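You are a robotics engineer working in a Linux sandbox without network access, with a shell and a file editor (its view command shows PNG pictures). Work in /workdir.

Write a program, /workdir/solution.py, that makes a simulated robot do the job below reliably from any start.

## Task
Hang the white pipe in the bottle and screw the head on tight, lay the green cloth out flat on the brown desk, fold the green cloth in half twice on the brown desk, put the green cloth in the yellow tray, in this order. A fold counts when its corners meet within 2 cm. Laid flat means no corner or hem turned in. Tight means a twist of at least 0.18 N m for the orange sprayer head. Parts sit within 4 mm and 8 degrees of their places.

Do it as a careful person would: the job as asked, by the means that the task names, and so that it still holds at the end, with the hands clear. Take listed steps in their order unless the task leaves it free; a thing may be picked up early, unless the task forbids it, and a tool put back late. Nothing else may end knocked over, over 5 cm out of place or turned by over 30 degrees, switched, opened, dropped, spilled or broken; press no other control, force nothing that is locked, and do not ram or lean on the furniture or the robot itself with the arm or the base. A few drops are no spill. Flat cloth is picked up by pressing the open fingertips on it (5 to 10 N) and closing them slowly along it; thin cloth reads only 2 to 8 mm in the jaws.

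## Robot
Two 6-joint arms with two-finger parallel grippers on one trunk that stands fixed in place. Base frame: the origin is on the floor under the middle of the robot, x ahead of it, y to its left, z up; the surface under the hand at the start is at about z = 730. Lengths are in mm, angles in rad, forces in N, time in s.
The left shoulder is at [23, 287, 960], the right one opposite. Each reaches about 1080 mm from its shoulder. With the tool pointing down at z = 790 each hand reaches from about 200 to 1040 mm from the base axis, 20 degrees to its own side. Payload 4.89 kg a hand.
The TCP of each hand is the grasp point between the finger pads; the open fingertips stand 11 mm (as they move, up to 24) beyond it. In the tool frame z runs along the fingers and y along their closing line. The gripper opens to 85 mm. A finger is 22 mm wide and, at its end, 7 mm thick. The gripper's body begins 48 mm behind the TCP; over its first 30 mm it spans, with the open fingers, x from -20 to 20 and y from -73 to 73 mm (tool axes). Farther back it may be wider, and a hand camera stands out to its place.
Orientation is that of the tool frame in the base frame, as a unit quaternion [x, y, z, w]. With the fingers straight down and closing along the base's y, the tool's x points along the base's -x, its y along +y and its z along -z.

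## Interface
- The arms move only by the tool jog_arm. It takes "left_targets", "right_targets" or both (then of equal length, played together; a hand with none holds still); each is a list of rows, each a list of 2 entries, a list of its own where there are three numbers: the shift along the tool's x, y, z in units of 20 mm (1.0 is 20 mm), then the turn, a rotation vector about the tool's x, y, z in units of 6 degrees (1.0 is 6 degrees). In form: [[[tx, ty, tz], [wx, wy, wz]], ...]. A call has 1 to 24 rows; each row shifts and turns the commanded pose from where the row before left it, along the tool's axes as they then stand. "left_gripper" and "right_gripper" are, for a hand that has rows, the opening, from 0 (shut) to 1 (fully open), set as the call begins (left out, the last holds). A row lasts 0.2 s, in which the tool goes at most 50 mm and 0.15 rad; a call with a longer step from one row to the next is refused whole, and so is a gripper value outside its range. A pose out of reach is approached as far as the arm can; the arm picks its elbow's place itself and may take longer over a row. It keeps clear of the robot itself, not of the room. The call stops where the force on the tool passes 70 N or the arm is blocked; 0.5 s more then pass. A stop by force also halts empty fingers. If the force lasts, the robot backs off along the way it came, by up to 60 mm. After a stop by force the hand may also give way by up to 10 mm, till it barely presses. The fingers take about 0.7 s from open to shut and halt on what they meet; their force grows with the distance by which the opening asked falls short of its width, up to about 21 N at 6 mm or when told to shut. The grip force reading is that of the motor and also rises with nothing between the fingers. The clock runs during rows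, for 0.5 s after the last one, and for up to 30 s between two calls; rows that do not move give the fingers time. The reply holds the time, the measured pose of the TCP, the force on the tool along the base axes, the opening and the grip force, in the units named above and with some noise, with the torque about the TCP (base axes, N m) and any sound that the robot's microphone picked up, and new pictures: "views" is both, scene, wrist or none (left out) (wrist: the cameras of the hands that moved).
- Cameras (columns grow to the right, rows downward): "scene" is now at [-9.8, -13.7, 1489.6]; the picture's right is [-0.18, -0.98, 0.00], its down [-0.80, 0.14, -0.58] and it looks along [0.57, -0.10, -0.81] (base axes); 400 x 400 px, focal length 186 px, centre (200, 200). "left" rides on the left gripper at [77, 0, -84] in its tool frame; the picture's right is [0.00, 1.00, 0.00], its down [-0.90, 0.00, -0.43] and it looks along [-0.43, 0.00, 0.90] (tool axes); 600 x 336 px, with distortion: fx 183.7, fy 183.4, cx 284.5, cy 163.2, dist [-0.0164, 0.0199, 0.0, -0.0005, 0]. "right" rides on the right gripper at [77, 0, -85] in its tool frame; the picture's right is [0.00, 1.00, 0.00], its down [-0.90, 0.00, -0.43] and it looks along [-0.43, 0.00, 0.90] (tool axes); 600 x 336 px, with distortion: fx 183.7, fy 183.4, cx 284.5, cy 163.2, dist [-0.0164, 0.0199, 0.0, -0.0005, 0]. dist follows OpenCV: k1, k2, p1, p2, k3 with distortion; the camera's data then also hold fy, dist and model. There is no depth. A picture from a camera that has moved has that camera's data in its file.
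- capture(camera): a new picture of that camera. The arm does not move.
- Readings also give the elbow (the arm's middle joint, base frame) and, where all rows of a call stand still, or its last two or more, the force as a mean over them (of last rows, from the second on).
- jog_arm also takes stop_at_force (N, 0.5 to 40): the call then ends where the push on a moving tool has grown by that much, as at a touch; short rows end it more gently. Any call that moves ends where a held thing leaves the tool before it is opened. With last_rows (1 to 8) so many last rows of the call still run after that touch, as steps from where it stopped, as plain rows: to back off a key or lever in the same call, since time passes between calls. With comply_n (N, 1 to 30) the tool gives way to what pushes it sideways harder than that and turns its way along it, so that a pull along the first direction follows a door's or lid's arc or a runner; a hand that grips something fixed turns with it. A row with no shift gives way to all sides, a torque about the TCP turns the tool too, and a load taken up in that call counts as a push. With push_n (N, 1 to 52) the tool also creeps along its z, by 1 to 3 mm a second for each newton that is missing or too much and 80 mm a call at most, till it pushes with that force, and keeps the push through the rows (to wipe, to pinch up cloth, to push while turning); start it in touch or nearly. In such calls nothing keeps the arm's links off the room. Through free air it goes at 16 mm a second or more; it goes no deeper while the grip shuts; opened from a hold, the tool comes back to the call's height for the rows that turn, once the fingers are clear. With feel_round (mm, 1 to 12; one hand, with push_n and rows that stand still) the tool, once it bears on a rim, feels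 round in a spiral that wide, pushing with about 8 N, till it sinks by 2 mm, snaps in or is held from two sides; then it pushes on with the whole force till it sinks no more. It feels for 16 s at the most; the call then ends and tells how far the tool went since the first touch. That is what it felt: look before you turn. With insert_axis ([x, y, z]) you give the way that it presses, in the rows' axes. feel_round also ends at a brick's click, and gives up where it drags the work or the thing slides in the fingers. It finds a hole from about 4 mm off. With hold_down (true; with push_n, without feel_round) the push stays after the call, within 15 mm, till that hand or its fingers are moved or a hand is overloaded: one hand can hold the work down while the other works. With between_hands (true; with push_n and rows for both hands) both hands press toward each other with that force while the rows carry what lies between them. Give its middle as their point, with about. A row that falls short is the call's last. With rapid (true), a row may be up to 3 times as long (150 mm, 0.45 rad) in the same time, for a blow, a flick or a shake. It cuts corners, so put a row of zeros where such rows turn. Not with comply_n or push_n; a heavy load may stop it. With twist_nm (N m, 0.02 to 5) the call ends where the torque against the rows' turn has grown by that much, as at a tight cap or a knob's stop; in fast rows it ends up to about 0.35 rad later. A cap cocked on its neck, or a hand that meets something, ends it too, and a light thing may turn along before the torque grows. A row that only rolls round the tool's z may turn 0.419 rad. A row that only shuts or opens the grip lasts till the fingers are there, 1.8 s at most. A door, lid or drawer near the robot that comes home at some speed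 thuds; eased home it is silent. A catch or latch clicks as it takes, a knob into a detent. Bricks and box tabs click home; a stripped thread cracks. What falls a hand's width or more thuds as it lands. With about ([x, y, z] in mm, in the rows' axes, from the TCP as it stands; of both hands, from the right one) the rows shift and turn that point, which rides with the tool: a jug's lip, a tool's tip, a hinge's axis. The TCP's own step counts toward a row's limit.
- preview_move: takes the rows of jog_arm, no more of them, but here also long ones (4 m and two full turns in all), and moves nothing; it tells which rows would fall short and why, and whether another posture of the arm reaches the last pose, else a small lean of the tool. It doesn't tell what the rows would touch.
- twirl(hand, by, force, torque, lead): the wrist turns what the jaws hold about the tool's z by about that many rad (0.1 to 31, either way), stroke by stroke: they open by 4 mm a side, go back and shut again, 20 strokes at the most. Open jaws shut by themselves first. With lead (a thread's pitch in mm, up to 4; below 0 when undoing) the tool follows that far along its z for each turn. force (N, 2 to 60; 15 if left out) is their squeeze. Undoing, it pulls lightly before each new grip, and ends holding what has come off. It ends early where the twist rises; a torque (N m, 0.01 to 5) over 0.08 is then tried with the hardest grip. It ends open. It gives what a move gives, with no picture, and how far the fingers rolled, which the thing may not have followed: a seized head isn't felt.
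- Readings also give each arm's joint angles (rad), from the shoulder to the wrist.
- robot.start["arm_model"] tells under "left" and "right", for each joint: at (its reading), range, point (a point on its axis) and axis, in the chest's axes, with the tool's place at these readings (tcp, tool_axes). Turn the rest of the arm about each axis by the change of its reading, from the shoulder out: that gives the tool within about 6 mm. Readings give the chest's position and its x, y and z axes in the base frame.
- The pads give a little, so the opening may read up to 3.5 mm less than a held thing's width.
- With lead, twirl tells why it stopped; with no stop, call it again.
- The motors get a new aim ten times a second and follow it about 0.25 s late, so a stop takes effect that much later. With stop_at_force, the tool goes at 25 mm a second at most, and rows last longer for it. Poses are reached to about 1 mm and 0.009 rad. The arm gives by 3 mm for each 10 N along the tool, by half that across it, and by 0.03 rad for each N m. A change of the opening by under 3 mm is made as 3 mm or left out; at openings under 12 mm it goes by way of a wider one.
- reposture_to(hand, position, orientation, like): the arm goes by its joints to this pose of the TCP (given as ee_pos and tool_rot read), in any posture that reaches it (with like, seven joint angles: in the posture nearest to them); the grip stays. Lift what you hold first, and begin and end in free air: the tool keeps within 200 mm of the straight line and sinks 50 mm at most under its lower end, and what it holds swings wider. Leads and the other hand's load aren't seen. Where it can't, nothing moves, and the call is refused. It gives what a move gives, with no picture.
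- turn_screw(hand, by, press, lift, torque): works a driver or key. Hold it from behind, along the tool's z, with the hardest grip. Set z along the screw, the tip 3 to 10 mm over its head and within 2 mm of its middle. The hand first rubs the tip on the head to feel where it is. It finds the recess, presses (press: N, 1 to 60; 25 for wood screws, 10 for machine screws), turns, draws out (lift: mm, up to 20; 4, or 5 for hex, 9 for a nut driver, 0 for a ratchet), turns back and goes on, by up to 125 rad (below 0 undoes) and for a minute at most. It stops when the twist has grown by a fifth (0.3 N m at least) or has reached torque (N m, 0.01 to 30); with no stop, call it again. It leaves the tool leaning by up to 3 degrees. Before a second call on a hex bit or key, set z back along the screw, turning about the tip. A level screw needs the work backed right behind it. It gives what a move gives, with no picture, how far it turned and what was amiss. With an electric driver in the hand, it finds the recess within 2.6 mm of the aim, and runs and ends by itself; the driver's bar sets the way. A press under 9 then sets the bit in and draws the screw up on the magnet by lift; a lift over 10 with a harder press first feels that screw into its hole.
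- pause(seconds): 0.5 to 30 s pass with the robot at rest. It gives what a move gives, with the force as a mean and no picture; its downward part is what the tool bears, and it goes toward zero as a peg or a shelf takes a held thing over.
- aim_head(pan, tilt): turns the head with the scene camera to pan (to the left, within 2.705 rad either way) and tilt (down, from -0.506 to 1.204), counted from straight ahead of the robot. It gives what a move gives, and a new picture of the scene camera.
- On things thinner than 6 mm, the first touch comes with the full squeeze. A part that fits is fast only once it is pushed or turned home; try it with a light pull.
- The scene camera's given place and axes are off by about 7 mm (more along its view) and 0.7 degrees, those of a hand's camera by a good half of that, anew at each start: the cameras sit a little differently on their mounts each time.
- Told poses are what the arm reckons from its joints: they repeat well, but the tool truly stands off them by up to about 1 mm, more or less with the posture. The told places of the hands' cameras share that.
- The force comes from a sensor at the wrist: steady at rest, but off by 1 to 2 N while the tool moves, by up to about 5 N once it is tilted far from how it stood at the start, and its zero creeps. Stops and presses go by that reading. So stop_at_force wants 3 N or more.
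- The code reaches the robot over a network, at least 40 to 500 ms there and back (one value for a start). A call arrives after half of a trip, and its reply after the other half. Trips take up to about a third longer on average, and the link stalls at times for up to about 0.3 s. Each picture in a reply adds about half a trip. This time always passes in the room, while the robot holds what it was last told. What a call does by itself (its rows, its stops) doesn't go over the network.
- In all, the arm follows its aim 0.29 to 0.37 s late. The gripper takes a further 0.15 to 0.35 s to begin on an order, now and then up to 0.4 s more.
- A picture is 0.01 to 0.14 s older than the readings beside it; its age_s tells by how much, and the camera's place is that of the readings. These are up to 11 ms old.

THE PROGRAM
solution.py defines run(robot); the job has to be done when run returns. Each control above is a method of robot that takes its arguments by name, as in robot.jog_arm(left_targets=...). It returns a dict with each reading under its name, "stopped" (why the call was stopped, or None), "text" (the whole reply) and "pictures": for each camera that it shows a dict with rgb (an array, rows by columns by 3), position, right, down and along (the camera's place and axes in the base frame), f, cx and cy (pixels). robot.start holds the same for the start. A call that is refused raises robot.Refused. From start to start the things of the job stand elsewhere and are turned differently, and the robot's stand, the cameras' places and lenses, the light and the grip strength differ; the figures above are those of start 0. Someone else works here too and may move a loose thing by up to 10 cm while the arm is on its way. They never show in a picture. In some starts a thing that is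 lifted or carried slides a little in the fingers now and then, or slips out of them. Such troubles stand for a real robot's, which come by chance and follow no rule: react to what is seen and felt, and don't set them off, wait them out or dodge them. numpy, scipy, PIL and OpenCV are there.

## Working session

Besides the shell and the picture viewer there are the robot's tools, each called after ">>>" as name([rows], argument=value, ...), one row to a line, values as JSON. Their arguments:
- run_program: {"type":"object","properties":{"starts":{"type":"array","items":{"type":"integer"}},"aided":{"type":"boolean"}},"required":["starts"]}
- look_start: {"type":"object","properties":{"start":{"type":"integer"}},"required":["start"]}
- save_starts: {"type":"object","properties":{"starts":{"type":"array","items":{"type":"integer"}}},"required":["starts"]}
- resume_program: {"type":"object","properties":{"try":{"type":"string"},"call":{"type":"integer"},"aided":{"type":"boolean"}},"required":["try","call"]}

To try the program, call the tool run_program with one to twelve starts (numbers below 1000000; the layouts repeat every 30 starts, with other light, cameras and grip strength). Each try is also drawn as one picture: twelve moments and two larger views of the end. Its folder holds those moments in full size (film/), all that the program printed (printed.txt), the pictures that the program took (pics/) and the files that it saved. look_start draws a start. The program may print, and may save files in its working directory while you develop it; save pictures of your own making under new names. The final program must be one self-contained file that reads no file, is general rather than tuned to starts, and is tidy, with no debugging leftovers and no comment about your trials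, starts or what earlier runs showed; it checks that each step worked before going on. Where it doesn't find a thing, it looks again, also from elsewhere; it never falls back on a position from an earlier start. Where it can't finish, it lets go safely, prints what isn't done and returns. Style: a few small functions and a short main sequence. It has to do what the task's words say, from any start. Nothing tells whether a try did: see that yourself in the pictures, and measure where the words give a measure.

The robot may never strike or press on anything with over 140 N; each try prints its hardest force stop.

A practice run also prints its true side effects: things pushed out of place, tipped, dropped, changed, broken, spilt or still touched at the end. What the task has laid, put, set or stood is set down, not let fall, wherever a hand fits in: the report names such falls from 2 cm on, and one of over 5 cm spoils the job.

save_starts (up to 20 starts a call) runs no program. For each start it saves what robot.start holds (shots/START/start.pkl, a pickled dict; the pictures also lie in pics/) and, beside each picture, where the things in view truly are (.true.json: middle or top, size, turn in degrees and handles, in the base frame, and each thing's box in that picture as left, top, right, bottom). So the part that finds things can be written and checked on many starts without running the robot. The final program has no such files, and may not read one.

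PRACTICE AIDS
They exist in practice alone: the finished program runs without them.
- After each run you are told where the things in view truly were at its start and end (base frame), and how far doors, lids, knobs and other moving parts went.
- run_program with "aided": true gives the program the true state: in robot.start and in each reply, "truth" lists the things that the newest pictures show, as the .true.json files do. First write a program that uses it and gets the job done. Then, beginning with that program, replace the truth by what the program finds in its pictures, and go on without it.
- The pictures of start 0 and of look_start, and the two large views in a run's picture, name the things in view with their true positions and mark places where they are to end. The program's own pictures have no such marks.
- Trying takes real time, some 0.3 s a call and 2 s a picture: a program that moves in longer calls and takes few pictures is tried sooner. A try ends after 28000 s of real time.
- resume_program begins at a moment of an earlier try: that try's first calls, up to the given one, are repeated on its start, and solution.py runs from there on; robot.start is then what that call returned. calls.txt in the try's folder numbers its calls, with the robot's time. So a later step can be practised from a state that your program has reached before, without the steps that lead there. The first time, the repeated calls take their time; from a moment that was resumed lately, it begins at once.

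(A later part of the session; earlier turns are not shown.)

```bash
cd /workdir/dev; cat bottle.py; cat e34.py; cat tell.py; cat pre.py; cat dbg.py
```

```text
# ---- The tray and the bottle

BASE = {hand: np.array([60.0, 420.0 * SIDE[hand], DESK]) for hand in HANDS}
STUB, BODY, LIP = 10.8, 18.0, 14.5
ABOVE = NECK + 100
POINTING = -2.45


def fly(rig, p, R, grip=None):
    """Takes the right hand to a pose over the tray without touching the bottle."""
    here = rig.pose("right")[0]
    if here[2] < ABOVE - 5:
        rig.go("right", at(here, ABOVE))
    rig.travel({"right": [(at(p, max(p[2], ABOVE)), R), (p, R)]}, grip=grip and {"right": grip})
    rig.go("right", p, R)


def holds(rig, width):
    return abs(rig.width("right") - width) < 2.5


def rolled(p, R, lowest, highest):
    """R turned about the fingers until the right wrist's roll lies between two angles."""
    roll = posture("right", p, R)[2]
    return R @ turn(UP * (np.clip(roll, lowest, highest) - roll))


def sightings(rig, find, around, least):
    """Whatever `find` makes out near a point, from one viewpoint after another."""
    for dx, dy in 2 * [(-40, 0), (-150, 70), (50, -70), (40, 130), (-130, -70), (110, 30)]:
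        eye = np.clip(at(around, 1090) + [dx, dy, 0], [300, -320, 0], [720, 300, 1090])
        fly(rig, *camera_pose(eye, np.pi, 0.25), grip=85)
        thing = find(rig.look("right"), around)
        tell(rig, find, thing)
        if thing.fit > least:
            yield thing
    raise Trouble("no luck with the " + find.__name__[5:])


def look_down(rig, neck, R):
    """The bottle as the right camera sees it from straight above its last known place."""
    fly(rig, at(neck - R @ CAMERA_AT, ABOVE), R)
    bottle = find_bottle(rig.look("right"), neck)
    tell(rig, find_bottle, bottle)
    return bottle


def find_neck(rig, neck):
    """The bottle's axis, as the mean of looks from two opposite sides."""
    seen = []
    for heading in 4 * [1.0, 1.0 + np.pi]:
        bottle = look_down(rig, neck, tool_down(heading))
        seen = seen[-1:] + [bottle.place] if bottle.fit > 0.75 and dist(bottle.place, neck) < 15 else []
        if len(seen) == 2 and dist(*seen) < 10:
            return np.mean(seen, 0)
        neck = bottle.place if bottle.fit > 0.6 else neck
    raise Trouble("lost sight of the bottle")


def check_neck(rig, neck, R):
    """The bottle's axis, found anew if it has been moved."""
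    return neck if dist(look_down(rig, neck, R).place, neck) < 6 else find_neck(rig, neck)


def clearance(p, R, neck):
    """How far the hand and its camera stay from the bottle's axis."""
    return min(dist((p + R @ part)[:2], neck[:2]) for part in ([0, 40, -60], [0, -40, -60], [60, 0, -85]))


def rim_grasp(tray, neck, by):
    """A place to take the tray's rim that is clear of the bottle and in easy reach all the way."""
    def ease(grasp):
        p, R = grasp
        return min(clearance(p, R, neck), 130) + 0.2 * p[1] - 0.1 * p[0] - 999 * (not all(reachable("right", q, R) for q in (p, p + by)))

    sides = [(way(tray.heading + k * np.pi / 2), TRAY[k % 2] / 2 - 5) for k in range(4)]
    return max(((at(tray.place + half * out + s * normal(out), RIM + 7), tool_down(bearing(out) + side))
                for out, half in sides for s in (-40, 0, 40) for side in (np.pi / 2, -np.pi / 2)), key=ease)


def slide_tray(rig, tray, neck, by):
    """Slides the tray by its rim; tells where it and the bottle then stand, and how far the hand has moved them."""
    goal, moved = tray.place + by, np.zeros(3)
    for _ in range(5):
        by = goal - tray.place
        if np.linalg.norm(by) < 20:
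            return tray, neck, moved
        p, R = rim_grasp(tray, neck, by)
        fly(rig, p + 45 * UP, R, 44)
        if rig.go("right", p, R, step=8, stop_at_force=5) and abs(rig.grip("right", 0, 3) - LIP) < 4:
            rig.go("right", p + by, R, step=10)
        log('! rim', rig.width('right'), by.round())
        by = at(rig.pose("right")[0] - p, 0)
        let_go(rig, ["right"], 40)
        was, tray = tray, next(sightings(rig, find_tray, tray.place + by, 0.6))
        neck, moved = neck + tray.place - was.place, moved + by
    raise Trouble("the tray would not slide")


def draw_tray_near(rig, around):
    """Finds the tray and slides it to where both hands get at the bottle."""
    tray = next(sightings(rig, find_tray, around, 0.6))
    neck = next(sightings(rig, find_bottle, tray.place, 0.75)).place
    x = np.clip(tray.place[0] + 510 - neck[0], 485, 560)
    return slide_tray(rig, tray, neck, at([x, -275], DESK) - tray.place)


def pipe_grasp(pipe):
    out = way(pipe.heading)
    R = tool_down(pipe.heading, 0.2 * out)
    p = at(pipe.place + 16.5 * out - 13 * R[:, 2], FLOOR + 27.5)
    return p, rolled(p, R, -2.95, 2.95)


def head_grasp(head):
    p = at(head.place, FLOOR + 57)
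    return p, min((tool_down(head.heading + a) for a in (0, np.pi)), key=lambda R: abs(posture("right", p, R)[2]))


def pick(rig, find, grasp, width, around):
    """Picks up the pipe or the head; tells how it lay and where the hand took it."""
    for thing in sightings(rig, find, around, 0.62):
        p, R = grasp(thing)
        fly(rig, p + 85 * UP - 45 * R[:, 0], R, 60)
        close = find(rig.look("right"), thing.place)
        tell(rig, find, close)
        if close.fit > 0.45 and dist(close.place, thing.place) < 10 and abs(wrap(close.heading - thing.heading)) < 0.2:
            p, R = grasp(close)
            rig.settle("right", p - 40 * R[:, 2], R, width + 20)
            if rig.go("right", p, R, step=5, stop_at_force=4) and abs(rig.grip("right", 0, 3) - width) < 2.5:
                rig.go("right", at(p, ABOVE), step=30)
                if holds(rig, width):
                    return close, p, R
            log('! missed', rig.width('right'))
            rig.grip("right", width + 20, 2)


def put_back(rig, p, R, width):
    """Sets what the hand may still hold down where it was taken."""
    if rig.width("right") > 3:
        fly(rig, p + 40 * UP, R)
        rig.go("right", p, R, step=4, stop_at_force=4)
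        rig.grip("right", width + 20, 2)


def stand_up(rig, neck, top, down):
    """Holds the pipe upright over the neck, as the left camera confirms; tells the hand's rotation, or None."""
    leaning = tool_down(POINTING, -1.3 * way(POINTING))
    side = POINTING - np.pi / 2
    eye = camera_pose(at(neck + 280 * way(side), 1150), side, 0.95)
    rig.go("right", at(neck, NECK + 175), tool_down(POINTING, -0.5 * way(POINTING)))
    for _ in range(4):
        R = turn(np.cross(leaning @ down, -UP)) @ leaning
        rig.travel({"right": [(at(neck, NECK + 174) - R @ top, R)] * 2, "left": [eye] * 2})
        seen = pipe_direction(rig.look("left"), *rig.pose("right"), top, down)
        if seen is None or dist(seen, down) < 0.025:
            return None if seen is None else turn(np.cross(R @ (seen + down) / 2, -UP)) @ R
        down = seen


def hang_pipe(rig, tray, neck):
    for _ in range(5):
        neck = find_neck(rig, neck)
        pipe, p, R = pick(rig, find_pipe, pipe_grasp, STUB, tray.place)
        top = R.T @ (at(pipe.place + 15.5 * way(pipe.heading), FLOOR + 12.5) - p) * [1, 0, 1]
        down = unit(R.T @ (-way(pipe.heading) - 0.07 * UP) * [1, 0, 1])
        neck = check_neck(rig, neck, tool_down(POINTING))
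        upright = stand_up(rig, neck, top, down) if holds(rig, STUB) else None
        seated = False
        if upright is not None:
            rig.go("right", at(neck, NECK + 172) - upright @ top, upright)
            if rig.go("right", at(neck, NECK + 42) - upright @ top, upright, step=5, stop_at_force=3):
                seated = not rig.go("right", at(neck, NECK + 6) - upright @ top, upright, step=3, stop_at_force=4)
            height = (rig.pose("right")[0] + upright @ top)[2] - NECK
            log('! seat', height, seated)
            seated = seated and height < 27
            if seated:
                rig.grip("right", 35, 2)
            rig.go("right", at(rig.pose("right")[0], NECK + (100 if seated else 190)), step=15)
        rig.go("left", *PARK["left"])
        if seated:
            return neck
        put_back(rig, p, R, STUB)
    raise Trouble("the pipe would not go into the bottle")


def hold_bottle(rig, neck):
    toward = way(bearing(neck - BASE["left"]) - 0.15)
    R = tool_down(bearing(-toward), -toward)
    p = at(neck, FLOOR + 84) - 8 * R[:, 2]
    rig.go("left", p - 130 * R[:, 2] + 40 * UP, R, grip=85)
    rig.settle("left", p - 70 * R[:, 2], R)
    rig.go("left", p, R, step=8, stop_at_force=6)
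    log('! hold', rig.grip('left', 0, 3))
    return abs(rig.width("left") - 53) < 4


def leave_bottle(rig):
    if dist(rig.pose("left")[0], PARK["left"][0]) > 20:
        rig.grip("left", 85, 2)
        rig.shift("left", -120 * rig.pose("left")[1][:, 2])
        rig.go("left", *PARK["left"])


def head_height(rig):
    return rig.pose("right")[0][2] - NECK


def set_head_on(rig, neck, R):
    """Lowers the held head onto the neck and steadies the bottle; tells whether the head reached the thread."""
    rig.settle("right", at(neck, NECK + 88), R)
    touched = not rig.go("right", at(neck, NECK + 42), R, step=4, stop_at_force=5)
    log('! touch', head_height(rig))
    if not (touched and holds(rig, BODY) and head_height(rig) < 65 and hold_bottle(rig, neck)):
        return False
    for _ in range(3):
        if head_height(rig) < 55.7:
            return head_height(rig) > 47
        sank = not rig.jog({"right": [STILL] * 3}, push_n=12, feel_round=5)
        log('! felt', head_height(rig), sank)
        rig.go("right", at(neck, rig.pose("right")[0][2] - 1))
        if sank:
            return head_height(rig) < 57
    return False


def twist(rig, angle, **options):
    n = int(np.ceil(angle / 0.2))
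    return rig.jog({"right": [[[0, 0, 0], [0, 0, np.degrees(angle / n) / 6]]] * n + [STILL] * 2}, push_n=8, **options)


def regrip(rig):
    """Takes the head again half a turn back."""
    rig.shift("right", 2 * UP)
    rig.grip("right", 50, 2)
    p, R = rig.pose("right")
    rig.travel({"right": [(p + 40 * UP, R @ turn(-UP * a)) for a in (0, np.pi / 2, np.pi)]})
    rig.settle("right", at(p, NECK + 68), R @ turn(-UP * np.pi))
    rig.go("right", at(p, NECK + 49), step=5, stop_at_force=5)
    rig.grip("right", 0, 3)


def tighten(rig):
    """Turns the head until the twist rises, then in small steps until it is firm; tells whether it got there."""
    rig.jog({"right": [STILL] * 3}, push_n=12)
    idle, careful = rig.now["right_torque"][2], 0
    for _ in range(45):
        room = 2.92 - posture("right", *rig.pose("right"))[2]
        if room < 0.1:
            regrip(rig)
        elif careful:
            twist(rig, 0.04)
            careful -= 1
            log('! T', rig.now["right_torque"][2] - idle)
            if rig.now["right_torque"][2] - idle > 0.3:
                return True
        elif not twist(rig, min(room, 4.2), twist_nm=0.15):
            careful = 10
            log('! snug', head_height(rig))
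    return False


def head_top(rig, neck):
    """How high the head's top stands over the neck, by touch."""
    rig.go("right", at(neck, NECK + 90), grip=0)
    rig.go("right", at(neck, NECK + 60), step=3, stop_at_force=4)
    height = head_height(rig) - 25
    rig.go("right", at(neck, ABOVE))
    return height


def screw_head(rig, tray, neck):
    for _ in range(6):
        neck = find_neck(rig, neck)
        _, p, R = pick(rig, find_head, head_grasp, BODY, tray.place)
        wound = rolled(at(neck, ABOVE), tool_down(np.pi), -2.85, -2.85)
        neck = check_neck(rig, neck, wound)
        if set_head_on(rig, neck, wound):
            break
        rig.go("right", at(rig.pose("right")[0], ABOVE + 10))
        leave_bottle(rig)
        put_back(rig, p, R, BODY)
    else:
        raise Trouble("the head would not go onto the neck")
    tight = tighten(rig)
    neck = at(rig.pose("right")[0], DESK)
    rig.shift("right", 2 * UP)
    let_go(rig, ["right"], 50)
    top = head_top(rig, neck)
    log('! top', top)
    leave_bottle(rig)
    if not tight or top > 51:
        raise Trouble("the head did not come tight")
    return neck

def run(robot):
    robot, rig = begin(robot)
    rig.go('left', *PARK['left'])
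    try:
        guess = rough_place(View(robot.start['pictures']['scene']), lambda rgb: tint(rgb, 0, 2) - 0.9)
        tray, neck, moved = draw_tray_near(rig, guess)
        neck = hang_pipe(rig, tray, neck)
        neck = screw_head(rig, tray, neck)
        slide_tray(rig, next(sightings(rig, find_tray, tray.place, 0.6)), neck, -moved)
    except Trouble as e: log('! TROUBLE', e)
    T = robot.truth; log('! end', np.array(T['orange sprayer head']['centre'])[2], np.array(T['suction pipe']['centre'])[2], 't%d' % rig.now['t'])

def tell(rig, find, thing):
    kind = find.__name__[5:]; T = rig.robot.truth
    t = T.get({'tray': 'yellow tray', 'pipe': 'suction pipe', 'head': 'orange sprayer head', 'bottle': 'small bottle'}[kind])
    if not t: return log('! %s%d' % (kind[0], thing.fit * 100))
    c, a = at(t['centre'], DESK), np.radians(t['yaw'])
    if kind == 'pipe': c = c + 62.5 * way(thing.heading)
    if kind == 'head': c = c + 14.5 * way(a)
    log('! %s%d/%.0f' % (kind[0], thing.fit * 100, dist(c, thing.place)))
def begin(robot):
    robot = Spy(robot); rig = Rig(robot); robot.rig = rig
    if 'left' in robot.start.get('pictures', {}) and robot.start['t'] == 0:
        for h in HANDS: rig.camera_shift[h] = camera_error(View(robot.start['pictures'][h]), *rig.pose(h))
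    else:
        for h in HANDS:
            if rig.width(h) > 80: rig.camera_shift[h] = camera_error(rig.look(h), *rig.pose(h))
    log('shift', *rig.camera_shift.values())
    return robot, rig
def work_y(robot):
    t = robot.truth['yellow tray']; a = np.radians(t['yaw'])
    return max(t['centre'][1] + 135 * abs(np.sin(a)) + 113 * abs(np.cos(a)) + 210, 70)
LAY = [(594,196),(634,144),(540,185),(583,212),(713,280),(691,148),(584,294),(571,212),(707,222),(602,219),(635,299),(595,271),(639,293),(632,118),(648,342),(657,351),(589,209),(645,240),(617,284),(713,117),(683,246),(615,275),(502,239),(662,330),(652,204),(691,235),(582,201),(584,170),(624,182),(563,337)]
def layout(robot):
    c = robot.truth['green cloth']['centre']
    return int(np.argmin([dist(c[:2], p) for p in LAY]))
import pickle, os, sys, time, traceback
def things(r):
    return {x['name']: x for x in r.get('truth') or []}
def fmt(x):
    if isinstance(x, np.ndarray): return str(np.round(x, 1).tolist())
    if isinstance(x, (float, np.floating)): return '%.2f' % x
    return str(x)
def log(*a):
    with open('log.txt', 'a') as f: print(*[fmt(x) for x in a], file=f)
def extra(r):
    return [l[:200] for l in r['text'].split('\n') if not l.startswith(('left_', 'right_', 'chest', 'head pan', 't:', 'right joints', 'left joints', 'stops so far'))]
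def truth_line(r):
    T = things(r); out = []
    for k in ('small bottle', 'suction pipe', 'orange sprayer head', 'yellow tray'):
        if k in T: out.append('%s %s y%d t%d' % (k.split()[-1], [int(v) for v in T[k]['centre']], T[k]['yaw'], T[k]['tilt']))
    c = T.get('green cloth')
    if c: out.append('cloth %s %.2f top %d' % ([[int(v) for v in p] for p in c['own_corners']], c['lies_open'], c['top_z']))
    return out
class Spy:
    def __init__(s, robot):
        s.r = robot; s.start = robot.start; s.Refused = robot.Refused; s.n = 0; s.seen = {}; s.last = robot.start; s.truth = things(robot.start)
    def __getattr__(s, name):
        def call(**kw):
            r = getattr(s.r, name)(**kw); s.n += 1
            f = sys._getframe(1); who = []
            while f is not None:
                if f.f_code.co_filename.endswith('solution.py') and f.f_code.co_name not in ('jog', 'travel', 'go', 'shift', 'run', 'look', 'main', '<listcomp>'): who.append(f.f_code.co_name)
                f = f.f_back
            who = '<'.join(who[:3])
            s.truth.update(things(r))
            if name == 'capture':
                cam = kw['camera']
                pickle.dump(dict(pic=r['pictures'][cam], truth=things(r), who=who, cam=cam, **({'shift': s.rig.camera_shift[cam]} if getattr(s.__dict__.get('rig'), 'camera_shift', {}).get(cam, np.zeros(1)).any() else {}), now={k: v for k, v in s.last.items() if k.startswith(('left_', 'right_'))}), open('c%03d.pkl' % s.n, 'wb'))
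                log('#%d' % s.n, 'capture', cam, who)
            elif 't' in r and 'left_ee_pos' in r:
                s.last = r
                hs = [h for h in HANDS if h + '_targets' in kw or kw.get('hand') == h]
                log('#%d' % s.n, 't%.0f' % r['t'], who, {k: v for k, v in kw.items() if not k.endswith('_targets')} or '', *['%s %s F%s Tz%.2f w%.1f g%.0f' % (h[0], r[h + '_ee_pos'], [round(v) for v in r[h + '_ft_force']], r[h + '_torque'][2], r[h + '_width'], r[h + '_grasp_force']) for h in hs], *extra(r))
            else: log('#%d' % s.n, name, who, r['text'][:300].replace('\n', ' | '))
            new = [l for l in truth_line(r) if s.seen.get(l.split()[0]) != l]
            for l in new: s.seen[l.split()[0]] = l
            if new: log('      =', *new)
            return r
        return call
```

```bash
cd /workdir/dev; cat cloth.py; echo -------; cat flat.py; echo -------; cat arc.py; echo -------; cat fold.py
```

```text
# ---- The cloth

SIDES = (276.0, 314.0)
TOUCH = DESK + 25
X, Y = way(0), way(np.pi / 2)
PARK = {"left": ([430, 480, 1100], tool_down(np.pi)), "right": ([430, -300, 1100], tool_down(np.pi))}


def across(direction, prefer=np.pi):
    """The tool rotation whose jaws close along a level direction."""
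    heading = bearing(direction) + np.pi / 2
    return tool_down(min((heading, heading + np.pi), key=lambda h: abs(wrap(h - prefer))))


def turned(R, was, becomes):
    return turn(UP * wrap(bearing(becomes) - bearing(was))) @ R


def survey(rig, around, height=420, hand="left"):
    return Cloth(rig.look_from(hand, at(around, DESK + height), np.pi, 0.25, grip=85), around)


def touch_down(rig, spots, opening):
    """Sets the fingertips on the cloth at {hand: (point, rotation)}."""
    rig.travel({h: [(at(rig.pose(h)[0], max(rig.pose(h)[0][2], 860)), None), (at(p, 860), R), (at(p, TOUCH + 22), R)]
                for h, (p, R) in spots.items()}, grip={h: opening for h in spots})
    for hand, (p, R) in spots.items():
        rig.go(hand, at(p, TOUCH - 12), R, step=4, stop_at_force=4)


def lift(rig, hands, height=90):
    rig.travel({h: [(rig.pose(h)[0] + height * UP, None)] for h in hands})


def drag(rig, spots, by):
    """Slides the cloth along the desk under the shut fingers."""
    touch_down(rig, spots, 0)
    rig.travel({h: [(rig.pose(h)[0] + by, None)] for h in spots}, step=12, push_n=4)
    lift(rig, spots)


def pinch(rig, hand, p, R, opening=42, press=7):
    """Pinches up the cloth; tells whether the hand holds it."""
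    touch_down(rig, {hand: (p, R)}, opening)
    rig.grip(hand, 0, 5, push_n=press)
    rig.go(hand, rig.pose(hand)[0] + 8 * UP, grip=0, step=4)
    return rig.width(hand) > 0.5


def let_go(rig, hands, opening=50):
    rig.jog({h: [STILL] * 2 for h in hands}, {h: opening for h in hands})
    lift(rig, hands)


def trail(rig, y, R):
    """Lets the cloth hang from the left hand and draws it out along the desk."""
    path = [(-150, 430), (-130, 380), (30, 275), (160, 140), (235, 40)]
    rig.travel({"left": [(at(rig.pose("left")[0], 900), None)] + [([510, y + s, TOUCH + z], R) for s, z in path]}, step=28)


def hold_up(rig, turns, middle, span):
    """Lifts the cloth with both hands to `middle` and pulls it taut along y, by `span` at most; tells the span."""
    (left, _), (right, _) = starts = [rig.pose(h) for h in HANDS]
    half, centre = min(dist(left, right), span) * 0.47, (left + right) / 2
    swing, routes = bearing(left - right), {}
    for hand, start in zip(HANDS, starts):
        routes[hand] = [(at(centre, 0.3 * centre[2] + 0.7 * middle[2]) + SIDE[hand] * half * way(swing), None)]
        for s, (p, R) in zip((1 / 3, 2 / 3, 1), glide(hand, (at(centre, middle[2]), start[1]), (middle, turns[hand]), 3)):
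            routes[hand].append((p + SIDE[hand] * half * way(swing + s * wrap(np.pi / 2 - swing)), R))
    rig.travel(routes, step=25)
    if not rig.travel({h: [(middle + SIDE[h] * span / 2 * Y, None)] for h in HANDS}, step=3, stop_at_force=3):
        span = dist(rig.pose("left")[0], rig.pose("right")[0]) - 6
        rig.travel({h: [(middle + SIDE[h] * span / 2 * Y, None)] for h in HANDS})
    return span


def swing_rows(length):
    return np.array([(-145, 0), (140, -50), (105, -105), (80, -110), (40, -30)]) * [min(1, length / 220 + 0.1), (length - 5) / 295]


def fling(rig, hands, direction, length):
    """Swings the hanging cloth down so that it lands stretched out behind the hands."""
    ends = {h: at(rig.pose(h)[0] + (swing_rows(length)[:, 0].sum() + 30) * direction, TOUCH + 4) for h in hands}
    rig.jog({h: [[(rig.pose(h)[1].T @ (s * direction + z * UP) / 20).tolist(), [0, 0, 0]] for s, z in swing_rows(length)] for h in hands},
            rapid=True)
    rig.travel({h: [(p - 8 * direction + 5 * UP, None), (p, None)] for h, p in ends.items()}, step=15)


def fling_both(rig, y, turns, span, length, ahead, end=None):
    end = end or (740 if ahead > 0 else 380)
    span = hold_up(rig, turns, np.array([end - ahead * (swing_rows(length)[:, 0].sum() + 30), y, TOUCH + length + 30]), span)
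    log('span', span)
    fling(rig, HANDS, ahead * X, length)
    return span


def hem_spot(cloth, corner, k, gap):
    """The place to pinch a corner's side k, `gap` from the corner, and how far the hem strays from that side."""
    along, inward = corner.sides[k], corner.sides[1 - k]
    offsets = cloth.points - corner.place
    stray = []
    for s in (gap - 18, gap, gap + 18):
        depth = offsets[abs(offsets @ along - s) < 4] @ inward
        stray.append(depth.min() if len(depth) else 99)
    return corner.place + gap * along + (np.clip(stray[1], -15, 15) + 15) * inward, np.abs(stray).max()


def open_edges(corners):
    """The pairs of corners that share a side, best first: (corner for the left hand, for the right, side)."""
    pairs = []
    for pair in combinations([c for c in corners if c.fit > 0.5], 2):
        a, b = sorted(pair, key=lambda c: -c.place[1])
        chord = b.place - a.place
        for k in (0, 1):
            straight = min(a.sides[k] @ unit(chord), -b.sides[k] @ unit(chord))
            if straight > 0.8 and -60 < np.linalg.norm(chord) - SIDES[k] < 20 and a.sides[1 - k] @ b.sides[1 - k] > 0:
                pairs.append((a.fit + b.fit + straight + 0.3 * abs(unit(chord)[1]), (a, b, k)))
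    return [pair for _, pair in sorted(pairs, key=lambda pair: -pair[0])]
-------
def show(cs): log('corners', *[np.r_[c.fit * 100, c.place[:2], np.cross(*c.sides)[2]].round().astype(int) for c in cs])
def TK(robot): return np.array(robot.truth['green cloth']['own_corners'])
def which(robot, p): return int(np.argmin(np.linalg.norm(TK(robot)[:, :2] - p[:2], axis=1)))
def handed(c): return np.cross(*c.sides)[2] > 0
V = {}

def pinch_corner(rig, hand, c, k, prefer=np.pi):
    j = 1 - k
    return pinch(rig, hand, c.place + 18 * (c.sides[0] + c.sides[1]), across(c.sides[j], prefer))

def take_tip(rig, cloth):
    tip, inward = cloth.tip(unit([.4, 1, 0]))
    drag(rig, {'left': (tip + 4 * inward, across(inward))}, -75 * inward)
    cloth = survey(rig, tip - 35 * inward, 260); cs = cloth.corners(); show(cs)
    tip, inward = cloth.tip(-inward)
    for c in cs:
        if c.fit > 0.5 and dist(c.place, tip) < 30:
            log('! clean'); return pinch_corner(rig, 'left', c, 1), unit(sum(c.sides)), handed(c)
    return pinch(rig, 'left', tip + 16 * inward, across(inward)), inward, None

def unfurl(rig, y, cloth):
    held, inward, face = take_tip(rig, cloth)
    R0 = rig.pose('left')[1]; trailed = False; ways = [-Y, -Y + 2 * X, -Y - 2 * X]
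    for step in range(7):
        if rig.width('left') < .4: return
        if not trailed:
            rig.go('right', *PARK['right'])
            trail(rig, y + 30, turned(R0, inward, ways[step // 2 % 3]))
        trailed = not trailed
        cloth = survey(rig, [510, y - 40, 0], 330 if trailed else 400, 'right')
        A = at(rig.pose('left')[0], DESK); cs = [c for c in cloth.corners() if c.fit > .5 and dist(c.place, A) > 190]; show(cs)
        near = [(c, k) for c in cs if c.fit > 0.55 for k in (0, 1) if dist(A, c.place) < SIDES[k] + 5 and c.sides[k] @ unit(A - c.place) > (0.7 if handed(c) == (not face) and face is not None else 0.9)]
        if near:
            c, k = near[0]; log('! B%d/%d' % (which(rig.robot, c.place), k))
            if pinch_corner(rig, 'right', c, k):
                ahead = np.sign(np.cross(c.sides[k], c.sides[1 - k])[2])
                span = fling_both(rig, y, {'left': turned(R0, inward, -Y - ahead * X), 'right': turned(rig.pose('right')[1], c.sides[k], Y)}, SIDES[k] + 10, SIDES[1 - k] - 15, ahead)
                if span < SIDES[k] - 25 and rig.width('right') > .4: return ahead
                trailed = True
            let_go(rig, ['right'])
        elif trailed:
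            hems = sorted([(*hem_spot(cloth, c, k, 70), c, k) for c in cs if dist(c.place, A) > 280 for k in (0, 1)], key=lambda o: o[1])
            if hems and hems[0][1] < 14:
                p, _, c, k = hems[0]; e, n = c.sides[k], c.sides[1 - k]; log('! hem%d/%d' % (which(rig.robot, c.place), k))
                ahead = -np.sign(np.cross(e, n)[2]) * -1; n = n + 0.5 * e
            else:
                tip, n = cloth.tip(-Y); e = normal(n); p = tip + 45 * n; ahead = 1; log('! tip')
            if pinch(rig, 'right', p, across(e)):
                fling_both(rig, y, {'left': turned(R0, inward, -Y), 'right': turned(rig.pose('right')[1], n, Y)}, 380, 245, ahead, 550 + 140 * ahead)
            let_go(rig, ['right'])

def spread(rig, y, a, b, k):
    if all(pinch_corner(rig, h, c, k, np.pi - SIDE[h] * .5) for h, c in zip(HANDS, (a, b))):
        ahead = np.sign(np.cross(b.sides[k], b.sides[1 - k])[2])
        fling_both(rig, y, {h: turned(rig.pose(h)[1], c.sides[k], -SIDE[h] * Y) for h, c in zip(HANDS, (a, b))}, SIDES[k] - 38, SIDES[1 - k] - 15, ahead)
        return ahead

def report(cloth):
    b = cloth.box(); log('! [%dx%d g%d a%d]' % (b.depth, b.width, max(cloth.gaps()), cloth.area() / SIDES[0] / SIDES[1] * 100))

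def lies_flat(cloth, slack=0):
    b = cloth.box()
    return min(b.depth, b.width) > 267 - slack and max(b.depth, b.width) > 305 - slack and max(cloth.gaps()) < 17 + slack and cloth.area() > 0.89 * SIDES[0] * SIDES[1] - 300 * slack

def lay_flat(rig, y, cloth):
    for n in range(6):
        cs = cloth.corners(); show(cs); edges = open_edges(cs)
        ahead = spread(rig, y, *edges[0]) if edges and cloth.area() > 30000 else unfurl(rig, y, cloth)
        let_go(rig, HANDS); rig.go('right', *PARK['right'])
        cloth = survey(rig, [530, y, 0], 440); report(cloth)
        if ahead and lies_flat(cloth, 22):
            b = cloth.box()
            drag(rig, {h: (b.middle - ahead * (b.depth / 2 - 20) * b.ahead + SIDE[h] * (b.width / 2 - 22) * b.left, tool_down(np.pi)) for h in HANDS}, -ahead * 50 * b.ahead)
            rig.go('right', *PARK['right'])
            cloth = survey(rig, b.middle - ahead * 50 * b.ahead - 30 * X, 440); report(cloth)
        if lies_flat(cloth, n): return cloth, ahead

def pairs(robot):
    K = TK(robot); return [int(dist(K[i], K[j])) for i, j in combinations(range(4), 2)]

-------

def state(robot, tag):
    K = TK(robot); log('!', tag, pairs(robot), 'z', [int(z - 730) for z in K[:, 2]], 't%d' % (robot.truth['green cloth']['top_z'] - 730))

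def pinch_all(rig, spots, opening=42, press=7):
    touch_down(rig, spots, opening)
    rig.jog({h: [STILL] * 5 for h in spots}, {h: 0 for h in spots}, push_n=press)
    rig.travel({h: [(rig.pose(h)[0] + 6 * UP, None)] for h in spots}, step=4, grip={h: 0 for h in spots})
    log('! p', *[rig.width(h) for h in spots])

def tip_of(rig, hand):
    p, R = rig.pose(hand); return p + 25 * R[:, 2]

def arc(rig, ends, forward, lean, rise=0.8):
    routes = {}
    for h, end in ends.items():
        start, R0 = tip_of(rig, h), rig.pose(h)[1]; routes[h] = []
        for a in np.arange(1, 13) / 12:
            R = turn(np.cross(UP, forward) * lean * a) @ R0
            tip = start + (end - start) * (1 - np.cos(np.pi * a)) / 2 + UP * np.sin(np.pi * a) * dist(start, end) / 2 * rise
            routes[h].append((tip - 25 * R[:, 2], R))
    rig.travel(routes, step=18)

def release(rig, hands, forward, lean):
    rig.travel({h: [(rig.pose(h)[0] + 27 * np.sin(lean) * UP + 5 * forward, None)] * 2 for h in hands}, grip={h: 55 for h in hands})
    rig.travel({h: [(rig.pose(h)[0] - 80 * rig.pose(h)[1][:, 2], None)] for h in hands})

def iron(rig, spots, forward, height):
    rig.travel({h: [(at(p - 42 * forward, 850), R), (at(p - 42 * forward, TOUCH + height), R)] for h, (p, R) in spots.items()}, grip={h: 0 for h in spots})
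    rig.travel({h: [(at(p - 8 * forward, TOUCH + height), R)] for h, (p, R) in spots.items()}, step=8)
    rig.jog({h: [STILL] * 3 for h in spots}, push_n=6)
    lift(rig, spots, 60)

def far_edge(robot, forward, n):
    K = TK(robot); return K[np.argsort(-K @ forward)[:n]]

-------

def offs(robot, tag, f, side):
    K = TK(robot); low = np.argsort(K[:, 2]); m = K.mean(0)
    log('!', tag, 'max%d' % max(pairs(robot)), *['%d/%d/%d' % ((k - m) @ f, (k - m) @ side, k[2] - 730) for k in K], 't%d' % (robot.truth['green cloth']['top_z'] - 730))

def press(rig, spots, force=8):
    touch_down(rig, spots, 0)
    rig.jog({h: [STILL] * 2 for h in spots}, push_n=force)
    lift(rig, spots, 60)

def edge_middle(rig, hand, ends):
    corners = [c.place for c in Cloth(rig.look(hand), np.mean(ends, 0)).corners()]
    found = [min(corners, key=lambda p: dist(p, end), default=end) for end in ends]
    good = all(dist(p, end) < 22 for p, end in zip(found, ends))
    K = TK(rig.robot); T = np.mean([K[which(rig.robot, e)] for e in ends], 0)
    log('! e', (np.mean(found, 0) - T)[:2].round().astype(int) if good else None, (np.mean(ends, 0) - T)[:2].round().astype(int))
    return np.mean(found if good else ends, 0)

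def fold_once(rig, y, cloth, ahead):
    b = cloth.box(); turns = {h: across(b.ahead, SIDE[h] * np.pi / 2) for h in HANDS}
    sides = {h: b.middle + SIDE[h] * (b.width / 2 + 1) * b.left for h in HANDS}
    press(rig, {h: (sides[h] + ahead * (b.depth / 2 - 19) * b.ahead - SIDE[h] * 19 * b.left, turns[h]) for h in HANDS})
    rig.travel({h: [(at(sides[h], 880), turns[h])] for h in HANDS}, grip={h: 85 for h in HANDS})
    sides = {h: edge_middle(rig, h, [sides[h] + s * b.depth / 2 * b.ahead for s in (1, -1)]) for h in HANDS}
    pinch_all(rig, {h: (sides[h] - SIDE[h] * 15 * b.left, turns[h]) for h in HANDS}, 52, 7)
    fling_both(rig, y, {h: turned(rig.pose(h)[1], b.ahead, X) for h in HANDS}, b.width - 30, b.depth / 2 - 15, 1, 630)
    let_go(rig, HANDS, 35); rig.go('right', *PARK['right']); state(rig.robot, 'F1')
    cloth = survey(rig, [560, y, 0], 330); report(cloth)
    return cloth

def tcp_for(tip, R):
    return tip - 25 * R[:, 2]

def scoop(rig, corner, along, inward, hem):
    rig.go('left', *PARK['left'])
    H = tool_down(heading_and_lean(across(along, -np.pi / 2))[0], 0.3 * inward)
    pinch_all(rig, {'right': (corner + 32 * inward + 11 * along - 25 * H[:, 2] * [1, 1, 0], H)}, 36, 7)
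    Q = turn(UP * 0.22 * np.cross(along, inward)[2]) @ turn(np.cross(UP, inward) * 0.42)
    top = corner + 0.5 * hem * along + 72 * inward + (hem - 18) * UP; start = tip_of(rig, 'right')
    mid = start + (top - start) * [0.35, 0.35, 0.7]
    rig.travel({'right': [(tcp_for(mid, H), H), (tcp_for(top, Q @ H), Q @ H)]}, step=12)
    R = Q @ np.column_stack([-UP, np.cross(inward, -UP), inward])
    p = top + (hem / 2 - 19) * R[:, 0] - 28 * R[:, 2]
    rig.travel({'left': [(p - 90 * R[:, 2] + 110 * UP, R), (p - 60 * R[:, 2], R)]}, grip={'left': 75})
    rig.go('left', p, R, step=10)
    rig.grip('left', 0, 3); log('! w', rig.width('left'))
    rig.grip('right', 22, 2); rig.shift('right', -90 * (Q @ H)[:, 2])

def fold_twice(rig, y, cloth):
    b = cloth.box(); L, W = (314, 138) if b.width > 295 else (276, 157); f, side = -b.left, b.ahead
    F = b.middle - b.depth / 2 * side - b.width / 2 * f
    scoop(rig, F + W * side, -side, f, W)
    R = tool_down(bearing(-side), -1.05 * f)
    rig.go('left', tcp_for(at(F + W / 2 * side + 15 * f, DESK + 17), R), R, step=10); state(rig.robot, 'flat')
    cloth = survey(rig, F + 20 * side + 120 * f, 330, 'right'); rig.go('right', *PARK['right'])
    b = cloth.box(); tip = at(tip_of(rig, 'left'), DESK); f, side = -b.left, b.ahead
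    F1, F2 = [cloth.tip(out)[0] + 6 * out for out in (unit(-f - side), unit(f - side))]
    T1, T2 = far_edge(rig.robot, -f, 2).mean(0), far_edge(rig.robot, f, 2).mean(0)
    log('! err', (F1 - T1)[:2].round().astype(int), (F2 - T2)[:2].round().astype(int))
    depth, lateral = (tip - F1) @ f, (tip - F1) @ side; log('! d%d l%d L%d' % (depth, lateral, L - (F2 - tip) @ f))
    R = tool_down(bearing(-side), -1.05 * f); rig.go('left', rig.pose('left')[0], R)
    arc(rig, {'left': at(F2 - (depth + 4) * f + lateral * side, DESK + 14)}, f, 1.05 + 0.6, 0.75)
    rig.travel({'left': [(rig.pose('left')[0] + 10 * UP, None)] * 2}, grip={'left': 24})
    rig.shift('left', -70 * rig.pose('left')[1][:, 2], step=15); offs(rig.robot, 'F2', f, side)
    rig.go('left', *PARK['left'])
    press(rig, {'right': (F2 + 19 * (side - f), across(side - f, np.pi))}); offs(rig.robot, 'P', f, side)
    cloth = survey(rig, F2 - 80 * f + 40 * side, 280, 'right'); report(cloth)
    return f, side, L / 2, W
```

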